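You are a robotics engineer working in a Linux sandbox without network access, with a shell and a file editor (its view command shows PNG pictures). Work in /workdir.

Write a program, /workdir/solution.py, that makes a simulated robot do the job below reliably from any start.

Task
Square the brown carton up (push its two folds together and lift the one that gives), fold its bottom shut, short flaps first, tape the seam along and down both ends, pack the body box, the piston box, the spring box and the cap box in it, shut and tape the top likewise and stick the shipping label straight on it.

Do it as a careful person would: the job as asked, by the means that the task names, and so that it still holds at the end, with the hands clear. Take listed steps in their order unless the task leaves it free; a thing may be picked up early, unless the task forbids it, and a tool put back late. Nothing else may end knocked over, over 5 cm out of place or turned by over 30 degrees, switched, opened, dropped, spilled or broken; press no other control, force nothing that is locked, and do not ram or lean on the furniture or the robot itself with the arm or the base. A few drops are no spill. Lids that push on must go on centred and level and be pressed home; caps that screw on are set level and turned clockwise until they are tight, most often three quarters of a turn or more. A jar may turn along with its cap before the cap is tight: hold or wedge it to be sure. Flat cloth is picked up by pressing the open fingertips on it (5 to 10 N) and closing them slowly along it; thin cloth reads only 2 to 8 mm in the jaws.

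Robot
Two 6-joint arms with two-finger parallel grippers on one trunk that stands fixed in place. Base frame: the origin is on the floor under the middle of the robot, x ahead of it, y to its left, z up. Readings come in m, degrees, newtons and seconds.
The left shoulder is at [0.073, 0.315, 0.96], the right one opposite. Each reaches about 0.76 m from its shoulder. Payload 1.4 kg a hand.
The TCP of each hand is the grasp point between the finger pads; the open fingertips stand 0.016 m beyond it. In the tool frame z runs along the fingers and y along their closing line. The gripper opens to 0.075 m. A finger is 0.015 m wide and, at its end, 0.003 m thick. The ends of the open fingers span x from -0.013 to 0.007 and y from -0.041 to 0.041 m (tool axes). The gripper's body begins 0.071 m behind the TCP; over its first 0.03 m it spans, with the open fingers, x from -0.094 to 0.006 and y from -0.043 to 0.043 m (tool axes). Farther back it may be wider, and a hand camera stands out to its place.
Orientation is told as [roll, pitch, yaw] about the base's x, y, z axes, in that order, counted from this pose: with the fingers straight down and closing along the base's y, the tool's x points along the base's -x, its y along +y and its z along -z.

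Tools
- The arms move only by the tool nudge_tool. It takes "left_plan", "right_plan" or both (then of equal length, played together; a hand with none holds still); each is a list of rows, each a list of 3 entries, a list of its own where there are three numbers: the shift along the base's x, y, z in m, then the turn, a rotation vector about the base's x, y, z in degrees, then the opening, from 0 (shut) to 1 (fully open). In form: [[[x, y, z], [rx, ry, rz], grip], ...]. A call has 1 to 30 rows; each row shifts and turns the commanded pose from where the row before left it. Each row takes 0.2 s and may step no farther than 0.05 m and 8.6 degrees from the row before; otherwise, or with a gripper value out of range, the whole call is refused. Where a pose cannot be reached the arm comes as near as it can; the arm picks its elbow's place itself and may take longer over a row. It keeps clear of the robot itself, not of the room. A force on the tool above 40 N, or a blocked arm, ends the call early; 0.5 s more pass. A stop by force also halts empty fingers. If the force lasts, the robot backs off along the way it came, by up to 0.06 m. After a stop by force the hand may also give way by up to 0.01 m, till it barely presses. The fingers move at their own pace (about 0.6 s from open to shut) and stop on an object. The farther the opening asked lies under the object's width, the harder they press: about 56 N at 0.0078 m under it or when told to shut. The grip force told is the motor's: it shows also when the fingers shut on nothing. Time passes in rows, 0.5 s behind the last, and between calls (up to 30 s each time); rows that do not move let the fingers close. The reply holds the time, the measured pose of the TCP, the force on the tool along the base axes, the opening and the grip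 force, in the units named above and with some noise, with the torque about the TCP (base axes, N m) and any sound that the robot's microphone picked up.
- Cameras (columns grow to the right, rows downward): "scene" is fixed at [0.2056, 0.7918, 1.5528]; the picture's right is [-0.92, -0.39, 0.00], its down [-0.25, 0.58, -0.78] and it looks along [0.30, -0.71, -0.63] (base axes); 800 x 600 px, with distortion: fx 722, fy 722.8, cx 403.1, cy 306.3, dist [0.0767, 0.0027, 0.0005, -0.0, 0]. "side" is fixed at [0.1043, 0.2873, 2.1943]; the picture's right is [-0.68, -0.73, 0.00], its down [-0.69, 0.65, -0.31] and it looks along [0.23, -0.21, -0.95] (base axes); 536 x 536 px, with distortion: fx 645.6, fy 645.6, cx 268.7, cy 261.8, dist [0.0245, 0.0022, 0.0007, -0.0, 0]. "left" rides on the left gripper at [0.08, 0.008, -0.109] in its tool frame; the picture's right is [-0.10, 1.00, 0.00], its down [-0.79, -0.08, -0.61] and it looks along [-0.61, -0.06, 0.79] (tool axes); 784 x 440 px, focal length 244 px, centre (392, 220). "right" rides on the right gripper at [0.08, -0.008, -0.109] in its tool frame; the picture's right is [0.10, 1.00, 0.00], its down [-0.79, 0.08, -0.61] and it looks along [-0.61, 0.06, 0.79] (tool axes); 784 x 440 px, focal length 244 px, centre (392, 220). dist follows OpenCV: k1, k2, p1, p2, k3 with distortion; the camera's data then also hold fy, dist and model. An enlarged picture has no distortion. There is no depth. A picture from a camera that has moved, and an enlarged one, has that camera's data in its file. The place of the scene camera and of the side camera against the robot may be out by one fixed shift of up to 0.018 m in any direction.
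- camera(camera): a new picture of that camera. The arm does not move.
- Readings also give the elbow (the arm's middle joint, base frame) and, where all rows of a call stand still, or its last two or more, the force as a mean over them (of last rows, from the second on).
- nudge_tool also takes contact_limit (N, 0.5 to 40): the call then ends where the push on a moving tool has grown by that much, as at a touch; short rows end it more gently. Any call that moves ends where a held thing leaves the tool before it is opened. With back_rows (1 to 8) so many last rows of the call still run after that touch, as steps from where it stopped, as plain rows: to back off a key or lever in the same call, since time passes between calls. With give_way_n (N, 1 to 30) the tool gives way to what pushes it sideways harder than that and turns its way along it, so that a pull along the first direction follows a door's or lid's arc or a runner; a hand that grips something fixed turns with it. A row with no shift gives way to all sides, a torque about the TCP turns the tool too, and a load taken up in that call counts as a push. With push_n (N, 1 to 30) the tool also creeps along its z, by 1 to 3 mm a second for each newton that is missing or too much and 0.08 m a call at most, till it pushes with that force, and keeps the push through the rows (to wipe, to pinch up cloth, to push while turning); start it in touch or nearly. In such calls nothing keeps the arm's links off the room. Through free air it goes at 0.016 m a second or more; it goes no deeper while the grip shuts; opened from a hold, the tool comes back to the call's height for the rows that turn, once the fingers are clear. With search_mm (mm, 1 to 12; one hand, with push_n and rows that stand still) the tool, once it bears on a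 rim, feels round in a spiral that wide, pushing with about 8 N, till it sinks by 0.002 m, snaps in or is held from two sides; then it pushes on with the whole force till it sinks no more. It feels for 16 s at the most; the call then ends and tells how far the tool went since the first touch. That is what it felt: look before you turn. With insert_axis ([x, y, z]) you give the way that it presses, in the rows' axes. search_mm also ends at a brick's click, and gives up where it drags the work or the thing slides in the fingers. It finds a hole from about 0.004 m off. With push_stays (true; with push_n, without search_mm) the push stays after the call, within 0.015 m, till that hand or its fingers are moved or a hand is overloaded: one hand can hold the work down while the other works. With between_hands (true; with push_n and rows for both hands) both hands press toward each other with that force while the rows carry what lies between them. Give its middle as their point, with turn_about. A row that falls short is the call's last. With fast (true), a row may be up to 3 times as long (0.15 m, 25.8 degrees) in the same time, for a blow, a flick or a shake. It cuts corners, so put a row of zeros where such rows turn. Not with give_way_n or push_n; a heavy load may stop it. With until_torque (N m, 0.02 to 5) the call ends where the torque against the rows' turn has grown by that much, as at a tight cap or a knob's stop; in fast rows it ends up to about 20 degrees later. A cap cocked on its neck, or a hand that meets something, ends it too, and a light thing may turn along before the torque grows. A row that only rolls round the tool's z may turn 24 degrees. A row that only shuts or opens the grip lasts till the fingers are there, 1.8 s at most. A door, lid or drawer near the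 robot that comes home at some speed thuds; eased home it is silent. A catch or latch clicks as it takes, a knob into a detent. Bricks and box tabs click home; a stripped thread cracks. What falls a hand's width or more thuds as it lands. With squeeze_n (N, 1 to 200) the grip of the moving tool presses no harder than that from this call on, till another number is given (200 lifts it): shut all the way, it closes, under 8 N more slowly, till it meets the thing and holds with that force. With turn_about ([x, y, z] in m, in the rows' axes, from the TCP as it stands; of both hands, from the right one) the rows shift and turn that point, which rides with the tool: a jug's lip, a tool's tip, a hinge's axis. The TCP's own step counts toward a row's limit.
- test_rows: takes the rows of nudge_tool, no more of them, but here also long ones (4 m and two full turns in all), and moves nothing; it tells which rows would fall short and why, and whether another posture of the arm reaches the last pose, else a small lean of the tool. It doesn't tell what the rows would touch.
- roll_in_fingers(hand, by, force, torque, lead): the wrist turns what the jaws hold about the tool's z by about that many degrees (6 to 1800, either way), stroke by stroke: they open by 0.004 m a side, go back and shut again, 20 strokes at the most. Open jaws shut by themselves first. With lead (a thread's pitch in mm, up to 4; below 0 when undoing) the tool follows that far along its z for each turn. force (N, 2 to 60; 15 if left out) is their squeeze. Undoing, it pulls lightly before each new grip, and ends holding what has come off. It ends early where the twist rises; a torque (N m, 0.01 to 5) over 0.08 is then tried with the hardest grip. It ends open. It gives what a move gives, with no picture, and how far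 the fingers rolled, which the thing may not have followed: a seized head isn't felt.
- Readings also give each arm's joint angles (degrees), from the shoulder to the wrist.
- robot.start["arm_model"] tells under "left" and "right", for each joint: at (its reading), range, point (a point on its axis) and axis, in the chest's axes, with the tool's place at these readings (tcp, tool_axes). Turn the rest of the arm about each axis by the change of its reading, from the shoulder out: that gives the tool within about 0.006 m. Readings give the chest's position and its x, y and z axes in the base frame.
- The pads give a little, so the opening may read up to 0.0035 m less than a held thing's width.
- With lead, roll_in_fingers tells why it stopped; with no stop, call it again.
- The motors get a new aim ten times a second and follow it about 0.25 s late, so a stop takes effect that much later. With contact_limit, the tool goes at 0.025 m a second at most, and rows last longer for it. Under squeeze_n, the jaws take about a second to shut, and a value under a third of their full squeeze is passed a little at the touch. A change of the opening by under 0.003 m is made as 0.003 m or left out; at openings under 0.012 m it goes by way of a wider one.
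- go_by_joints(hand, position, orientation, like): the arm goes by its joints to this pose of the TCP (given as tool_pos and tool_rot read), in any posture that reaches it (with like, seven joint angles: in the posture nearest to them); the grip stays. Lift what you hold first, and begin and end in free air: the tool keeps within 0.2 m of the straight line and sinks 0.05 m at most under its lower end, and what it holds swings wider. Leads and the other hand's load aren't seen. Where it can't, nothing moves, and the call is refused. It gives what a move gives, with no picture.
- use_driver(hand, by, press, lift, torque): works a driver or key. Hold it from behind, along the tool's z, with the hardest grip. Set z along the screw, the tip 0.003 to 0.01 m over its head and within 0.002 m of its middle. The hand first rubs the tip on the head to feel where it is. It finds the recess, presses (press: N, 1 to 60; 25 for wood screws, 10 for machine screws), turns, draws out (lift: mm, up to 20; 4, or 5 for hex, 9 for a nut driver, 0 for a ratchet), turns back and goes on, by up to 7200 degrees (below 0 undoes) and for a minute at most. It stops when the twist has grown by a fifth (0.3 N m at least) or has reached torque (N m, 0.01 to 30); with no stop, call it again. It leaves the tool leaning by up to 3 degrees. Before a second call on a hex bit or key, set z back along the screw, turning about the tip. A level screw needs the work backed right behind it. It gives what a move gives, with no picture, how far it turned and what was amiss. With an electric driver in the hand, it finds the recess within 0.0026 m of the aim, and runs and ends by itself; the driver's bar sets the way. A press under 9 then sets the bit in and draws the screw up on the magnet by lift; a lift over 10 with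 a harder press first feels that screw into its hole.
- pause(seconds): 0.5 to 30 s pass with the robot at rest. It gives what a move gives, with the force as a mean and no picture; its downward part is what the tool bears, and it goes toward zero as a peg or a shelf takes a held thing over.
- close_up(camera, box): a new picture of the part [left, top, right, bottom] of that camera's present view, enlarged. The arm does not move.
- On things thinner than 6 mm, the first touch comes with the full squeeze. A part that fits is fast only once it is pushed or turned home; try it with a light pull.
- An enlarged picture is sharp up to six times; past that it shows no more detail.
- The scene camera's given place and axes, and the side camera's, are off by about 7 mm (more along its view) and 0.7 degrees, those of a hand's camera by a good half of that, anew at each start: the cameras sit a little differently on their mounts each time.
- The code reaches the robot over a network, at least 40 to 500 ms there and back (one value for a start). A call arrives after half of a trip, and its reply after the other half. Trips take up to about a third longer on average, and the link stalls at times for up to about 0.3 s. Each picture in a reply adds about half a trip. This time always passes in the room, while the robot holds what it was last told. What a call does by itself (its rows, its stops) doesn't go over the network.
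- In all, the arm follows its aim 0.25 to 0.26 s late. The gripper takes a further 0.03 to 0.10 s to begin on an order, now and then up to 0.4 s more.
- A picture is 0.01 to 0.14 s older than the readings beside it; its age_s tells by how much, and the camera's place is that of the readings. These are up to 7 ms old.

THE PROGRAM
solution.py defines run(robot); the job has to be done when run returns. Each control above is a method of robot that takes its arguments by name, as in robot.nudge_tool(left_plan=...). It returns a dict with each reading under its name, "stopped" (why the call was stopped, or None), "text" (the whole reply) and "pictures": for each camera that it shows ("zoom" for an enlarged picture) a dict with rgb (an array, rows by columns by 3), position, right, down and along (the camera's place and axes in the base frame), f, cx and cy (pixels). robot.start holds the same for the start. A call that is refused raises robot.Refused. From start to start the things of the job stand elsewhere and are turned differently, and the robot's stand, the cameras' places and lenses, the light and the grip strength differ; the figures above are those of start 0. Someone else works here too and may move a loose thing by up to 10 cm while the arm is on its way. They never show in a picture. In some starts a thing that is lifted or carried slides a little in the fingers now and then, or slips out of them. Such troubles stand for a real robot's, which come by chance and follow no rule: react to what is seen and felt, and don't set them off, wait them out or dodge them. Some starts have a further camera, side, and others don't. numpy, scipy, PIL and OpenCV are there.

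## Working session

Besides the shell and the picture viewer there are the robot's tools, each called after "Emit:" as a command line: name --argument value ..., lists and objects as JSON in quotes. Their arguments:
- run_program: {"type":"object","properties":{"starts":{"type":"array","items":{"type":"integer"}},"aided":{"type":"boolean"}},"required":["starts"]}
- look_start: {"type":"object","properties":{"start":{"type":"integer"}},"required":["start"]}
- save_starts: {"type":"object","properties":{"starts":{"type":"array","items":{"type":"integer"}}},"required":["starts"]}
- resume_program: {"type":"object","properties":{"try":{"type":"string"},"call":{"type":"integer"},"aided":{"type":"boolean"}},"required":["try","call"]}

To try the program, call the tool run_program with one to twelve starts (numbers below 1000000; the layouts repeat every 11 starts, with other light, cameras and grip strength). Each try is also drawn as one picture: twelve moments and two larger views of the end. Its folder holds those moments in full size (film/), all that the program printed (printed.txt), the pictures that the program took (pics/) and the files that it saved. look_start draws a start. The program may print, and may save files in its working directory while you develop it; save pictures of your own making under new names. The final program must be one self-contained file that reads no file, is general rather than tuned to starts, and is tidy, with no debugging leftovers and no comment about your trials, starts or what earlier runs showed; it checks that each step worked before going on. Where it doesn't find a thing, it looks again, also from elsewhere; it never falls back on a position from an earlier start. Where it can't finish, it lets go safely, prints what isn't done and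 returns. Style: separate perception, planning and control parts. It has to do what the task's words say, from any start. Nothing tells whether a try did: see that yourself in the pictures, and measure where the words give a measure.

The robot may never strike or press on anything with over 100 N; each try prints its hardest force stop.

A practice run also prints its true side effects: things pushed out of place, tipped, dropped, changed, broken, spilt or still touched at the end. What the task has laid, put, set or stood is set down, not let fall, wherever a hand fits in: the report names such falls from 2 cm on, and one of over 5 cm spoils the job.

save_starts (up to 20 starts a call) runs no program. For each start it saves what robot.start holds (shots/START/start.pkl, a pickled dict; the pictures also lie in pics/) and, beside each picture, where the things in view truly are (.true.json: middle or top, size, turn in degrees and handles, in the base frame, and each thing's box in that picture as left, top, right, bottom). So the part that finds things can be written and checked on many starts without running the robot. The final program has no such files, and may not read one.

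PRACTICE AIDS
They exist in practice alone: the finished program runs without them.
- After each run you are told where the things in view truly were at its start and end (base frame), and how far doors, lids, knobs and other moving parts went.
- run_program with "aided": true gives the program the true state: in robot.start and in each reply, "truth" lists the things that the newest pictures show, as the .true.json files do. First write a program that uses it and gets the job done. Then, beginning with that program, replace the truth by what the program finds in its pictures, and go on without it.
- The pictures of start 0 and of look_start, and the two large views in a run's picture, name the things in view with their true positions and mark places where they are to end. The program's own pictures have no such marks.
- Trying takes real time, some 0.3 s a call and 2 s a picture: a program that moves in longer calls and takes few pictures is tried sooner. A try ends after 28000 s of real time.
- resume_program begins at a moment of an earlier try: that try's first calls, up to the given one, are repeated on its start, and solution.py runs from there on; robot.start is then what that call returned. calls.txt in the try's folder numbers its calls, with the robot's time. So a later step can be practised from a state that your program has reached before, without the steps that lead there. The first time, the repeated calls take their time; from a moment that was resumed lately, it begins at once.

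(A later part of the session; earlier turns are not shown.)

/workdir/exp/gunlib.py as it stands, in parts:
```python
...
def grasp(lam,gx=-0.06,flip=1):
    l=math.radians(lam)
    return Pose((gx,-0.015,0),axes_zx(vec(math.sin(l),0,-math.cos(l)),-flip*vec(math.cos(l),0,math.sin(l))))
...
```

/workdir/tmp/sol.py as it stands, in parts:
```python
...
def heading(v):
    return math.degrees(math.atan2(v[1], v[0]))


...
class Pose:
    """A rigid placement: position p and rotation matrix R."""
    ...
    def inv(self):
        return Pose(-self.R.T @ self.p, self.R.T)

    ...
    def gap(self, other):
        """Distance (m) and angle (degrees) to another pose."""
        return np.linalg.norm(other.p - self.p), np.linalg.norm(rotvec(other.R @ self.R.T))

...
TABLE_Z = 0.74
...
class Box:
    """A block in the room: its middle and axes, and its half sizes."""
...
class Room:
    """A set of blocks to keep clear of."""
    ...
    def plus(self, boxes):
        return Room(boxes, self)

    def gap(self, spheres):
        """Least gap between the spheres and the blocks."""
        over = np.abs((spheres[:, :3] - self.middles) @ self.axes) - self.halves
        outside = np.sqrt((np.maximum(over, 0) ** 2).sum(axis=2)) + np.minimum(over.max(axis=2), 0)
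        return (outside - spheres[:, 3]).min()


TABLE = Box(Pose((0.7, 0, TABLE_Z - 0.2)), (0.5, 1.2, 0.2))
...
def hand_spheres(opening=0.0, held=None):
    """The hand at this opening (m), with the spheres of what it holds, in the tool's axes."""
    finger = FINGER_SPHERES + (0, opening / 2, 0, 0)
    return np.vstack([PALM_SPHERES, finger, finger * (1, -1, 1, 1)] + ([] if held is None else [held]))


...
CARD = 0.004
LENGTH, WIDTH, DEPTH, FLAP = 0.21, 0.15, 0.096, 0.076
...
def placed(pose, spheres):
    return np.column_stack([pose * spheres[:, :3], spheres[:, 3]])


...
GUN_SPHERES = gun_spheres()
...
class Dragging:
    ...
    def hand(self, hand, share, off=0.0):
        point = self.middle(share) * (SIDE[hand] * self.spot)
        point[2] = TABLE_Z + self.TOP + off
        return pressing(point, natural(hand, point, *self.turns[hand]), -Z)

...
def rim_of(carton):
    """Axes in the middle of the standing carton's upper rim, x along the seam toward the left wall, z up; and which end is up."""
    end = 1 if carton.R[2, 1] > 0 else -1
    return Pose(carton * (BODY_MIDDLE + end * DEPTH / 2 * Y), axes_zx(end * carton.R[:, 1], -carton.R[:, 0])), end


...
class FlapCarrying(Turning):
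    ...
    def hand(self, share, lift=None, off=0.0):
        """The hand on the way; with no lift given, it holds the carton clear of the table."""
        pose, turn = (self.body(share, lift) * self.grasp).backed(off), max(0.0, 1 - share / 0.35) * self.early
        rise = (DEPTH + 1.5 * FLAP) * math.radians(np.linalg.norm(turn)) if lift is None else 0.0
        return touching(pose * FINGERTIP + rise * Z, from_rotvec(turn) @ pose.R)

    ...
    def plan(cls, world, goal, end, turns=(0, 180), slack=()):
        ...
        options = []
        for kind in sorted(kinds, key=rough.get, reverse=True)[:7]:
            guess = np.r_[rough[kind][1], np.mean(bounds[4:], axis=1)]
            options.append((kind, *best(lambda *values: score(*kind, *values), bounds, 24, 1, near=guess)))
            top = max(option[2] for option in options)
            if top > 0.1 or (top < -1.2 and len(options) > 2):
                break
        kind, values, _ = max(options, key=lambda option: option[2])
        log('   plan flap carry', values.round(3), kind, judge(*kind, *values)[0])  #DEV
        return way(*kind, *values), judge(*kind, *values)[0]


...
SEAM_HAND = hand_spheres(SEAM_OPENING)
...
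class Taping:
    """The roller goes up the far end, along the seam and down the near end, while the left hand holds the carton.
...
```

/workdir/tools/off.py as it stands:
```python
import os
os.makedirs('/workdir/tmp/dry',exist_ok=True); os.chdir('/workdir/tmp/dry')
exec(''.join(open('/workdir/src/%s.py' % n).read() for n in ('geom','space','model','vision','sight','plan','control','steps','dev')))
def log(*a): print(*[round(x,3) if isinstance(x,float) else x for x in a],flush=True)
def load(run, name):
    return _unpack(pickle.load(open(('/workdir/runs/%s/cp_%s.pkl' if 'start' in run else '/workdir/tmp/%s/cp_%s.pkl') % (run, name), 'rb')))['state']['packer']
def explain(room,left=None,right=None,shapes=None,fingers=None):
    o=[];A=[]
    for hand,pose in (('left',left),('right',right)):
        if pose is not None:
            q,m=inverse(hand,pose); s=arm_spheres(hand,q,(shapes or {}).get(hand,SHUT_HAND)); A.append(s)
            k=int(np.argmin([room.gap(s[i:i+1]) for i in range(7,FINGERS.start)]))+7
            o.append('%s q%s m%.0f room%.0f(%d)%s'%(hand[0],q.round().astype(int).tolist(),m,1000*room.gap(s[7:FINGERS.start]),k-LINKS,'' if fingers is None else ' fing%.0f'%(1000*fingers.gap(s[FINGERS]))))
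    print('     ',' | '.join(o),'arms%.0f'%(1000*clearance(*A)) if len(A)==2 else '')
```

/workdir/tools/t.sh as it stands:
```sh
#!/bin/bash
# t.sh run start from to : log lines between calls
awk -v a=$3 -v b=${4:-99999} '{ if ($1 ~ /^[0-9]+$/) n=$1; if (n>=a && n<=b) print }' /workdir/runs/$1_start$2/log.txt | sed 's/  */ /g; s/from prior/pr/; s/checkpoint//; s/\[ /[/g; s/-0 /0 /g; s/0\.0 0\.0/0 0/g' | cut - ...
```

```bash
cd /workdir; export CUT=170; tools/t.sh 071 34 743 797 | grep -v roller | tail -32; echo; tools/t.sh 071 37 562 590
```

```text
 ! 769 ['heard: rip, rip, rip']
770 move t1193 R 347 106 998 e 1 1 2/0 0 -1 F 0 0 -3 w22
771 move t1196 R 313 123 970 e -1 3 5/1 0 0 F 0 0 -3 w22
772 move t1197 R 313 121 965 e -1 1 0/0 0 0 F 0 0 -3 w22
773 move t1198 R 320 114 967 e -1 0 3/0 -1 0 F -1 2 -5 w22
 ! 773 ['heard: rip']
774 move t1200 L 581 71 838 e 0 3 -14/0 2 1 F 4 -1 14 w0 g5:11+0,96 | R 321 114 951 e 0 1 4/0 -1 0 F -4 3 -2 w22
 ! 774 ['heard: rip']
775 move t1202 R 321 114 936 e 0 1 4/0 -1 0 F -4 2 -3 w22
 ! 775 ['heard: rip']
776 move t1203 R 331 108 944 e -1 0 3/0 0 0 F -3 1 -5 w22
 tilt 50 [114.946 -0.014 -49.46 ]
777 move t1205 R 340 104 953 e 0 0 4/0 -1 0 F -2 2 -5 w22
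 tilt 46 [114.784 0.086 -48.506]
778 move t1206 R 350 99 961 e 1 -1 4/1 -1 0 F -2 1 -5 w22
 tilt 42 [114.786 0.033 -48.294]
779 move t1208 R 359 95 968 e 0 0 4/0 -1 0 F -3 1 -5 w22
 ! 779 ['heard: snap']
 tilt 38 [115.462 -0.032 -47.482]
780 move t1209 L 581 72 837 e 0 1 -1/0 1 0 F -2 1 14 w0 g5:12+0,94 | R 357 96 970 e -2 2 2/0 0 0 F 1 1 -4 w22
781 move t1212 R 328 109 1057 e -2 0 4/1 0 0 F 1 0 -4 w22
782 move t1214 L 581 72 843 e 0 0 7/0 1 0 F -3 0 1 w0 g5:10+0,80
783 move t1215 L 581 72 892 e 0 1 -2/0 1 0 F 3 0 -1 w0
785 put_gun t1225 R 406 -332 854 e 2 1 -1/0 -1 0 F -3 1 -5 w22
786 move t1226 R 404 -332 780 e 1 0 -1/0 0 0 F 0 0 -4 w22
787 move t1228 R 405 -332 769 e 1 0 0/0 0 0 F -1 1 2 w22
788 move t1229 R 405 -332 769 e 1 0 0/0 0 0 F -1 1 1 w53
789 move t1231 R 403 -332 844 e 0 0 -1/0 0 0 F 0 0 -1 w53
 see 792 gun 0.62/0.62/0.62/0.62 (siscri) at [0.348 -0.347 0.769] h178 pr [2. 1.] 0.7 tilt 0 ERR -3.6 -4.1 0.0 | 0 0 -0.2 !!
 see 795 carton 0.85/0.85 (siscle) at [0.552 0.003 0.792] h-26 pr [0. -0.] 0.4 open 90/90 kt=90/71 ft=90/71 ERR 1.4 0.1 2.1 | -0 0 0.1
!! RETRY 796 seal the tape does not hold
797 move t1236 L 582 74 892 e 0 1 -1/0 0 0 F -1 -1 0 w0 | R 403 -333 844 e 0 0 0/0 0 0 F 0 0 0 w53

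565 <lambda> t1100 L 431 287 830 e 1 -2 2/0 0 0 F 0 -1 0 w69
 see 569 cap box 0.93 (siscleri) at [0.431 0.263 0.762] h3 pr [-1. 1.] 0.2 tilt 0 ERR -1.0 1.6 0.0 | 0 0 0.1
570 move t1105 L 429 290 779 e -1 -1 1/0 0 0 F 1 -1 2 w69
571 move t1108 L 428 290 777 e -1 0 -1/0 0 0 F -1 -1 1 w47
573 move t1110 L 430 290 835 e 0 0 2/0 0 0 F 1 0 -1 w30
 !! STOP 573 stopped in row 5 (left hand): the held thing left the tool; the commanded pose is now the measured one ['stopped in row 5 (left hand): the held thing left th
!! RETRY 573 pack an arm was stopped
574 move t1112 L 430 290 835 e 0 0 -0/0 0 0 F 0 1 -1 w0 | R 298 -356 1032 e -1 1 1/0 0 1 F 1 1 0 w42
575 move t1113 L 430 291 835 e 0 0 -0/0 0 0 F 1 -1 0 w0
576 move t1115 R 298 -357 1032 e -1 1 1/0 0 0 F 0 -1 1 w62
577 move t1117 L 428 290 884 e -2 -1 -2/0 0 0 F -1 0 0 w0 | R 280 -363 1082 e 1 0 -3/0 1 0 F -1 0 -2 w62
 see 580 carton 0.88 (siscri) at [0.44 0.034 0.792] h72 pr [0. -1.] 0.1 open 90/90 kb=90/81 fb=90/83 ERR -0.0 -1.5 1.2 | -0.0 -0.2 -0.1
 ! regain 581 right True (np.float64(0.0035280213546662856), np.float64(0.6435997441003203))
582 let_go t1122 R 299 -361 1032 e -1 -1 2/0 0 0 F 0 -1 1 w62
 held 583 cap box 0.05 473 0
 ! regain 584 left True (np.float64(0.0009213001472794), np.float64(0.0999828019262329))
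585 return_g t1126 L 433 250 869 e 1 0 1/0 0 0 F 0 0 0 w0
586 move t1127 L 433 250 835 e 1 -1 2/0 -1 0 F 0 -1 0 w0
587 move t1131 L 428 281 798 e -2 -1 0/0 0 0 F -1 0 1 w0
588 move t1132 L 428 284 795 e -2 -6 9/-1 0 0 F -2 -2 5 w0
589 move t1134 L 429 285 794 e -1 -5 8/-2 0 0 F -4 -1 8 w0
590 move t1135 L 429 286 793 e -1 -5 7/-2 0 0 F -2 0 8 w0
```

```bash
cd /workdir; sed -n 319,353p src/steps.py; sed -n 486,574p src/steps.py; sed -n 603,682p src/plan.py
```

```text
    # Turning the carton over

    def bring(self, x, y, seam, end):
        """Stand the carton here with this end up, if need be by way of other places."""
        world, goal = self.world, standing_pose(x, y, seam, end)
        kind = FlapCarrying if world.goods else FlapSliding
        anywhere = range(0, 360, 45), [(-0.03, 0.12), (-0.08, 0.08), (-30, 30)]
        legs = []

        def go():
            plan, mark = kind.plan(world, goal, end)
            if mark < 0.1 and 'anywhere' not in legs:
                (plan, mark), leg = kind.plan(world, goal, end, *anywhere), 'anywhere'
                if mark < 0.05 and not world.standing() and 'slide' not in legs:
                    bearing, *slack = HANDY[end]
                    turn = rot(Z, bearing - heading(-end * world.carton.R[:, 1]))
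                    handy = Pose(world.carton * BODY_MIDDLE, turn @ world.carton.R) * Pose(-BODY_MIDDLE)
                    slide, slide_mark = FlapSliding.plan(world, handy, end, (0,), slack)
                    if slide_mark > mark:
                        plan, leg = slide, 'slide'
            else:
                leg = 'direct'
            hand = plan.hand_name
            self.arms.travel(world.room(), **{OTHER[hand]: REST[OTHER[hand]], hand: plan.hand(0, 0, 0.05)}, grips={hand: FLAP_GRIP})
            return plan, leg

        while len(legs) < 5:
            plan, leg = self.close_in('carton', go, 0.007)
            self.carry_by_flap(plan)
            legs.append(leg)
            distance, angle = (world.carton * Pose(BODY_MIDDLE)).gap(plan.goal * Pose(BODY_MIDDLE))
            if leg == 'direct' and distance < 0.025 and angle < 10:
                return
        raise Failed('the carton does not get to its place')

        self.find('carton')

    def with_flaps(self, axis, *pairs):
        """States of the carton with the left and right upper flaps along this axis of the rim at these folds."""
        world = self.world
        flaps = [upper_flap(world.carton, side_way(rim_of(world.carton)[0], axis, hand)) for hand in SIDE]
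        return [(world.carton, world.opening, {**world.flaps, **dict(zip(flaps, pair))}) for pair in pairs]

    def crease(self, flap):
        arms, world = self.arms, self.world

        def go():
            plan = Creasing.plan(world, flap)
            hand = plan.hand_name
            arms.travel(world.room(), **{OTHER[hand]: REST[OTHER[hand]], hand: plan.hand(0, 0.06)}, grips={hand: FLAP_GRIP})
            return plan

        plan = self.close_in('carton', go, 0.007)
        hand, plan.carton, self.maybe = plan.hand_name, world.carton, self.with_flaps(Y, (0, 25))
        arms.move(**{hand: plan.hand(0)}, step=0.015)
        arms.settle(hand, within=0.002)
        arms.set_grip(**{hand: 0})
        arms.point[hand] = plan.hand(30).inv() * (rim_of(world.carton)[0] * (0.03 * side_way(rim_of(world.carton)[0], Y, 'right')))
        arms.move(**{hand: [(plan.hand(fold), -8 * Z) for fold in np.linspace(0, plan.LAST, 6)]}, turn=3)
        for more in (4, 8, 12):
            log('   creased', plan.fold(arms.pose(hand)))  #DEV
            if plan.fold(arms.pose(hand)) < plan.LAST:
                arms.move(**{hand: (plan.hand(plan.LAST + more), -8 * Z)}, turn=2)
        spy(arms)  #DEV
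        arms.wait(6)
        arms.move(**{hand: [(plan.hand(40), -4 * Z), plan.hand(28)]}, turn=3)
        arms.point[hand], world.flaps[flap] = FINGERTIP, 28
        arms.set_grip(**{hand: FLAP_GRIP})
        arms.move(**{hand: plan.hand(28, 0.06)}, step=0.02)
        arms.travel(world.room(), **{hand: REST[hand]})
        self.find('carton')

    def fold_long_flaps(self):
        arms, world = self.arms, self.world
        plan = self.reach_flaps(LongFolding, 90, left=LongFolding.BRACE)
        flaps = {hand: upper_flap(world.carton, plan.way(hand)) for hand in SIDE}
        self.maybe = self.with_flaps(Y, (0, 20), (0, 50), (50, 50), (90, 90))
        self.bend(plan, ['right'], (plan.hand('left', plan.first['left'] + 8, 0, plan.BRACE), NO_FORCE))
        world.flaps[flaps['right']] = 90
        inward = -plan.rim.R @ plan.way('right')
        arms.push(left=NO_FORCE, right=-8 * Z)
        hook = arms.pose('right')
        hook = hook.shifted((FULL_OPENING - plan.HOOK) / 2 * np.sign(hook.R[:, 1] @ inward) * hook.R[:, 1])
        arms.move((arms.pose('left'), -4 * inward), (hook, 4 * inward - 8 * Z), {'right': plan.HOOK / FULL_OPENING}, step=0.005)
        arms.move(arms.pose('left').shifted(0.006 * inward), (arms.pose('right'), -9 * Z), step=0.012)
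        self.eyes.follow('carton')
        plan.rim = rim_of(world.carton)[0]
        arms.move(plan.hand('left', plan.first['left'], 0.006), step=0.012)
        self.bend(plan, ['left'], (arms.pose('right'), -9 * Z))
        arms.push(left=-9 * Z, right=-9 * Z)
        world.flaps[flaps['left']] = 90
        self.eyes.follow('carton')
        plan.rim = rim_of(world.carton)[0]
        arms.wait(12)
        arms.move(left=[plan.hand('left', fold, 0.004) for fold in (70, 50, 30)], step=0.015)
        world.flaps[flaps['left']] = 48
        self.eyes.follow('carton')
        plan.rim = rim_of(world.carton)[0]
        self.withdraw(left=plan.rim.R @ (0.02 * plan.way('left') + 0.015 * Z))
        arms.travel(world.room(), left=plan.seam_hand(40, 0.012)[0].shifted(0.015 * Z), grips={'left': SEAM_OPENING / FULL_OPENING})
        extra = {}
        for fold in np.linspace(40, 90, 6):
            pose, push = plan.seam_hand(fold)
            arms.steer({'left': (pose, 6.0 * push * max(0, fold - 52) / 38)}, extra, 4.0)
        self.seam_hold = plan.seam_hand(90)[0]
        arms.move(left=(self.seam_hold, -15 * Z))
        world.flaps.update({upper_flap(world.carton, way): 90 for way in (X, -X, Y, -Y)})
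        arms.push(right=NO_FORCE)
        arms.move(right=arms.pose('right').shifted(0.008 * Z - 0.012 * inward))
        self.withdraw(right=0.035 * Z - 0.02 * inward)
        self.eyes.follow('carton')

    def hold_seam(self):
        """Press on flaps that are shut already."""
        arms, world = self.arms, self.world

        def go():
            pose = LongFolding.plan(world, 90)[0].seam_hand(90)[0]
            arms.travel(world.room(), left=pose.shifted(0.04 * Z), grips={'left': SEAM_OPENING / FULL_OPENING})
            return pose

        self.seam_hold = self.close_in('carton', go, 0.008)
        arms.move(left=[self.seam_hold.shifted(0.004 * Z), (self.seam_hold, -15 * Z)], step=0.012)


    @classmethod
    def plan(cls, world, last):
        stages = cls.stages(last)
        ways = [cls(world, last, *np.mean(cls.BOUNDS, axis=1)).way(hand) for hand in SIDE]
        rooms = dict(zip(stages, rooms_with(world, [zip(ways, folds) for folds in stages])))

        def score(*values):
            plan = cls(world, last, *values)
            return blend(plan.marks(rooms) + [1.2]) - plan.cost

        values, mark = best(score, cls.BOUNDS, 24, 2, 0.2)
        log('   plan fold', values.round(2), mark)  #DEV
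        return cls(world, last, *values), mark


class ShortFolding(Folding):
    """Both short flaps go in together. The spread fingertips keep the walls square."""

    AXIS, MOMENT, RADII = X, 0.28, ((0, 90), (0.06, 0.06))
    OPENINGS = {'left': 0.06, 'right': 0.06}
    SHAPES = {hand: hand_spheres(opening) for hand, opening in OPENINGS.items()}
    BOUNDS = 2 * [(45, 68), (5, 58), (-20, 20), (-20, 20)]

    def __init__(self, world, last, *values):
        super().__init__(world, last)
        self.leans = {'left': values[:4], 'right': values[4:]}
        self.cost = 0.008 * np.abs(values[2:4] + values[6:]).sum()

    @staticmethod
    def stages(last):
        return [(fold, fold) for fold in np.linspace(0, last, 4)]

    def contact(self, hand, fold, point, inward):
        lean, sideways = (np.interp(fold, (0, self.last), self.leans[hand][k:k + 2]) for k in (0, 2))
        axes = self.rim.R @ rot(self.way(hand), sideways) @ aim(heading(-self.way(hand)), lean)
        return pressing(point, axes, inward, self.OPENINGS[hand])


class LongFolding(Folding):
    """The right hand folds its flap with one finger and hooks the other over the carton's edge, while the left hand braces.
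    Then the left hand folds its own, takes it anew, open across the seam, and ends with a finger on each flap."""

    AXIS, MOMENT, RADII, BRACE, HOOK = Y, 0.36, ((55, 80), (0.06, 0.054)), 0.032, 0.054
    OPENINGS = {'left': 0.0, 'right': FULL_OPENING}
    SHAPES = {hand: hand_spheres(opening) for hand, opening in OPENINGS.items()}
    BOUNDS = NATURAL + [(5, 50), (17, 24), (-10, 10), (-0.035, 0.0), (0.055, 0.082), (10, 42)]

    def __init__(self, world, last, *values):
        super().__init__(world, last)
        self.near = -np.sign(self.rim.R[0, 0])
        self.along, self.place, self.lean = self.near * values[6], self.near * values[7], values[8]
        self.turns = {'left': natural('left', self.rim.p, *values[:3]), 'right': self.across('right', *values[3:6])}
        self.cost = 0.005 * abs(values[5]) + 3 * abs(values[6])

    @staticmethod
    def stages(last):
        return [(0, 0), (0, 45), (0, 90), (45, 90), (90, 90)]

    def across(self, hand, lean, tilt=0.0, twist=0.0):
        """Tool axes that close across the seam, leaning along it and tilted away from the other hand."""
        return self.rim.R @ rot(X, -self.way(hand)[1] * tilt) @ aim(heading(-self.near * X) + twist, lean)

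    def contact(self, hand, fold, point, inward):
        axes = self.turns[hand]
        outward = axes[:, 1] * np.sign(axes[:, 1] @ self.rim.R @ self.way(hand))
        return pressing(point, axes, inward).shifted(self.OPENINGS[hand] / 2 * outward)

    def seam_hand(self, fold, off=0.0):
        """The left hand across the seam, with one finger so far off its flap at this fold, and the way into the flap."""
        way = self.way('left')
        point, inward = flap_face(self.rim, way, fold, (WIDTH - SEAM_OPENING) / 2, self.place)
        return pressing(point - off * inward, self.across('left', self.lean), inward).shifted(-SEAM_OPENING / 2 * self.rim.R @ way), inward

    def marks(self, rooms):
        shapes, hook = {**self.SHAPES, 'left': SEAM_HAND}, self.hand('right', 90)
        return super().marks(rooms) + [ease(rooms[90, 90], self.seam_hand(*stage)[0], hook, shapes) for stage in ((40, 0.01), (90, 0))] + [
            ease(rooms[0, 0], self.hand('left', 0, 0, self.BRACE))]
```

```bash
cd /workdir; for s in 33 34 35 36 37 38 39 40 41 42 43; do echo -n "$s: "; grep -E "^   plan " runs/071_start$s/log.txt | grep -v "plan look" | sed -E "s/\[[^]]*\]//; s/ *plan //; s/flap carry/c/; s/[(),']//g; s/  */ /g; s/right/R/; s/left/L/" | awk '$NF<0.1 {printf "%s; ", $0}'; echo; done; grep -E "see .* carton [0-9.]+/[0-9.]+ .*(kt|kb)=" runs/071_start3[458]/log.txt | sed 's/runs.071_start//; s/.log.txt://; s/  */ /g; s/at .*open//; s/ERR.*//' | head -30
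```

```text
33: tape -2.357; tape -0.869; 
34: pack piston box 1 -1 -0.159; pack cap box -1 -1 -0.306; tape 0.067; tape 0.054; 
35: blank -0.017; pack piston box 1 -1 -0.159; pack cap box -1 -1 -0.136; tape place -0.157; tape -0.051; label place -0.048; 
36: 
37: drag -0.551; pack piston box 1 -1 -0.208; pack cap box -1 -1 -0.257; pack cap box -1 -1 -0.4; tape place 0.015; tape 0.038; tape 0.095; 
38: stand 0.488 0.457 [ 0.06 -0.043]; pack piston box 1 -1 -0.175; pack cap box -1 -1 -0.201; tape 0.087; 
39: stand 0.51 0.589 [ 0.07 -0.023]; tape -0.14; pack piston box 1 -1 -0.194; pack cap box -1 -1 -0.244; tape place -0.086; tape -0.115; label place -0.0; 
40: pack piston box 1 -1 -0.06; pack cap box -1 -1 -0.16; 
41: tape -0.948; 
42: stand 0.381 0.441 [ 0.061 -0.028]; pack piston box 1 -1 -0.166; pack piston box 1 -1 -0.077; pack cap box -1 -1 -0.221; tape -0.19; 
43: pack piston box 1 -1 -0.163; pack cap box -1 -1 -0.124; tape -1.673; tape -1.724; label place 0.097; 
34 see 665 carton 0.85/0.08 (siscleri)  89/89 kb=90/85 lt=77/82 rt=78/82 
34 see 795 carton 0.85/0.85 (siscle)  90/90 kt=90/71 ft=90/71 
34 see 868 carton 0.84/0.77 (siscle)  90/90 kb=90/86 kt=90/95 lt=90/84 rt=90/85 
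34 see 887 carton 0.78/0.12 (siscleri)  90/90 kb=90/86 kt=90/95 ft=90/95 
35 see 646 carton 0.77/0.09 (siscleri)  89/89 kb=90/82 fb=90/85 rt=79/83 
35 see 776 carton 0.79/0.74 (siscleri)  90/90 kb=90/81 fb=90/84 
35 see 795 carton 0.79/0.13 (siscleri)  90/90 kb=90/80 fb=90/84 ft=90/96 
38 see 719 carton 0.86/0.07 (siscleri)  89/89 kb=90/83 rt=78/82 
38 see 852 carton 0.86/0.68 (siscle)  89/89 kb=90/82 
38 see 871 carton 0.88/0.43 (siscleri)  89/89 kb=90/82 
```

```bash
cd /workdir; cat > tmp/o8.py <<'EOF'
exec(open('/workdir/tools/off.py').read())
np.set_printoptions(suppress=True, linewidth=200)
for run, cp, vals in (('071_start43','long1',(14,25.67,58.29,0,71.4,-40.34,-53.35)),('071_start33','long-1',(14,8,56.74,0,56.4,-55,-110)),('071_start42','long1',None)):
    P = load(run, cp); w = P.world
    plan = Taping(rim_of(w.carton)[0], P.taping_grasp, *vals) if vals else Taping.plan(w, P.taping_grasp, P.seam_hold)[0]
    clutter = Room(w.clutter(gun=False) + [TABLE]); s=plan
    print(run, plan.rim.p.round(3), heading(plan.rim.R[:,0]), 'hold', (plan.rim.inv()*P.seam_hold.p).round(3))
    half = (LENGTH / 2 + CARD, WIDTH / 2 + CARD, (s.rim.p[2] - TABLE_Z) / 2)
    room, gun = clutter.plus([Box(s.rim * Pose(-half[2] * Z), half)]), hand_spheres(0.022, placed(s.grasp.inv(), GUN_SPHERES))
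    early = [s.hand(-s.END - 0.022, -s.DROP), s.hand(-s.END - 0.022, 0.01), s.hand(-0.05, s.TOP)]
    late = [s.hand(place, s.TOP) for place in (-0.05, 0.02, s.END)] + [s.hand(s.END + 0.005, -s.DROP, tilt) for tilt in (None, 30)]
    for h in early: explain(room, P.seam_hold, h, {'left': SEAM_HAND, 'right': gun})
    for h in late: explain(room, s.steady, h, {'right': gun})
    print('   gun-clutter', clutter.gap(placed(early[0], gun[-len(GUN_SPHERES):])))
EOF
python3 tmp/o8.py; CUT=150 tools/t.sh 071 43 779 805 | grep -v "roller\|heard"
```

```text
071_start43 [0.598 0.044 0.84 ] 156.98152103214255 hold [ 0.087 -0.001  0.021]
      l q[26, 31, 100, 7, 92, 2] m75 room69(0) | r q[15, 70, 34, -7, 39, -19] m12 room70(8) arms141
      l q[26, 31, 100, 7, 92, 2] m75 room69(0) | r q[15, 73, 14, 10, 39, -19] m-20 room124(8) arms159
      l q[26, 31, 100, 7, 92, 2] m75 room69(0) | r q[24, 37, 83, -24, 49, -28] m47 room120(8) arms48
      l q[3, 60, 79, -24, 34, 44] m32 room25(8) | r q[24, 37, 83, -24, 49, -28] m47 room120(8) arms49
      l q[3, 60, 79, -24, 34, 44] m32 room25(8) | r q[38, 24, 111, -41, 64, -42] m47 room111(8) arms32
      l q[3, 60, 79, -24, 34, 44] m32 room25(8) | r q[60, 23, 129, -60, 87, -58] m28 room64(-4) arms44
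      l q[3, 60, 79, -24, 34, 44] m32 room25(8) | r q[61, 36, 131, -74, 88, -58] m14 room23(-4) arms38
      l q[3, 60, 79, -24, 34, 44] m32 room25(8) | r q[46, 25, 122, -53, 71, -31] m35 room72(8) arms43
   gun-clutter 0.015680789350047224
071_start33 [0.518 0.029 0.912] 167.82624173826596 hold [0.087 0.    0.021]
      l q[38, 16, 103, 24, 107, 21] m64 room70(1) | r q[16, 51, 51, 0, 30, -25] m28 room74(8) arms138
      l q[38, 16, 103, 24, 107, 21] m64 room70(1) | r q[16, 63, 14, 26, 30, -25] m-8 room129(8) arms154
      l q[38, 16, 103, 24, 107, 21] m64 room70(1) | r q[19, 35, 65, 2, 33, -19] m31 room124(8) arms92
      l q[4, 50, 81, 23, 21, 76] m19 room46(0) | r q[19, 35, 65, 2, 33, -19] m31 room124(8) arms48
      l q[4, 50, 81, 23, 21, 76] m19 room46(0) | r q[32, 5, 110, -18, 48, -34] m46 room121(8) arms27
      l q[4, 50, 81, 23, 21, 76] m19 room46(0) | r q[64, -11, 144, -39, 82, -57] m31 room66(-4) arms100
      l q[4, 50, 81, 23, 21, 76] m19 room46(0) | r q[65, 1, 152, -60, 83, -57] m23 room56(-3) arms110
      l q[4, 50, 81, 23, 21, 76] m19 room46(0) | r q[47, -4, 135, -35, 62, -33] m40 room76(8) arms85
   gun-clutter 0.10200000000000016
   plan tape [ 14.    14.13  54.     0.06  80.   -45.44 -60.52] 0.175
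071_start42 [ 0.581 -0.013  0.84 ] 157.3276858553231 hold [ 0.082 -0.001  0.021]
      l q[34, 36, 92, 13, 97, 8] m70 room69(0) | r q[10, 58, 50, -2, 37, -28] m28 room83(8) arms133
      l q[34, 36, 92, 13, 97, 8] m70 room69(0) | r q[10, 60, 32, 15, 37, -28] m10 room140(8) arms159
      l q[34, 36, 92, 13, 97, 8] m70 room69(0) | r q[16, 35, 77, -7, 42, -26] m40 room136(8) arms77
      l q[6, 58, 95, -47, 26, 53] m24 room47(0) | r q[16, 35, 77, -7, 42, -26] m40 room136(8) arms100
      l q[6, 58, 95, -47, 26, 53] m24 room47(0) | r q[30, 14, 114, -28, 58, -37] m56 room130(8) arms43
      l q[6, 58, 95, -47, 26, 53] m24 room47(0) | r q[58, 8, 140, -52, 89, -55] m35 room79(-4) arms55
      l q[6, 58, 95, -47, 26, 53] m24 room47(0) | r q[58, 23, 144, -70, 89, -54] m18 room23(-4) arms71
      l q[6, 58, 95, -47, 26, 53] m24 room47(0) | r q[43, 13, 133, -46, 71, -34] m42 room87(8) arms52
   gun-clutter 0.022845822181999067
780 <lambda> t1186 R 471 -137 845 e -1 -1 -1/0 0 0 F 2 1 -1 w54
781 move t1188 R 471 -137 845 e -1 -1 -1/0 0 0 F 1 1 0 w54
 see 784 gun 0.59/0.59/0.59/0.59 (siscri) at [0.415 -0.155 0.769] h-180 pr [-1. -0.] 1.1 tilt 0 ERR -3.1 -4.0 0.0 | 0 0 -0.4 !!
785 move t1192 R 473 -136 773 e 2 0 2/0 0 0 F 0 -1 0 w54
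786 move t1193 R 472 -137 771 e 1 0 -0/0 0 0 F -1 -1 3 w22
787 move t1196 R 473 -137 852 e 2 -1 -4/0 0 0 F 0 0 -4 w22
 plan tape [14. 22.91 56.45 -0. 71.27 -43.69 10.08] -1.673
 !! margin 789 right -8.0 [14. 76. 14. 7. 39. -19.]
789 tape_far t1208 R 709 -8 1012 e -4 0 -4/0 2 0 F -2 0 -3 w22
790 move t1210 R 701 -3 972 e 0 -1 -14/0 2 0 F 3 1 -5 w22
791 move t1211 R 702 -3 995 e 1 -1 8/0 -1 0 F -2 -1 -5 w22
792 move t1212 R 701 -2 993 e 0 0 6/0 0 0 F 0 0 -3 w22
793 move t1213 R 700 -2 989 e -1 0 2/0 0 0 F -1 -1 -3 w22
794 move t1215 R 692 2 984 e 2 -1 -3/0 0 0 F 4 -1 -5 w22
795 move t1217 L 513 84 854 e -4 5 -6/1 1 0 F -4 3 16 w28 g4:9+0,100 | R 690 2 1021 e 1 0 -6/0 0 0 F 5 -3 -5 w22
796 move t1218 L 512 84 854 e -4 5 -7/1 1 0 F -2 1 16 w28 g4:10+0,100 | R 692 2 1023 e 2 -1 -4/0 0 0 F -1 -2 -4 w22
797 move t1222 R 661 16 1054 e -1 1 -2/0 0 0 F 3 1 -4 w22
798 move t1222 R 662 14 1054 e 0 -1 -2/0 0 0 F 2 0 -4 w22
799 move t1223 R 662 16 1057 e 0 1 1/0 0 0 F 5 2 -4 w22
800 move t1225 R 662 16 1050 e 2 1 0/0 -1 0 F 3 1 0 w22
801 move t1228 R 607 34 1045 e 4 -3 -2/-1 0 -1 F 2 0 0 w22
802 move t1230 L 516 86 856 e 4 2 2/0 -1 0 F -3 1 7 w28 g4:10+0,100
803 move t1235 L 614 109 855 e 1 0 2/0 -3 -1 F 0 0 0 w0 g4:11-0,102
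 !! STOP 803 stopped in row 21 (left hand): the arm was blocked (hand on something outside); the commanded pose is now the ['stopped in row 21 (left h
804 move t1239 L 614 109 854 e 2 0 1/0 1 0 F 0 0 1 w0 g4:11+3,102 | R 607 34 1045 e 4 -3 -2/-1 0 -1 F -1 0 0 w22
 !! STOP 804 stopped in row 12 (left hand): the arm was blocked (hand on something outside); the commanded pose is now the ['stopped in row 12 (left h
!! RETRY 804 seal an arm was stopped
805 move t1240 L 614 111 851 e 0 1 -3/0 1 1 F 0 -1 0 w0 | R 604 35 1046 e -3 1 1/0 0 0 F 3 2 -2 w22
```

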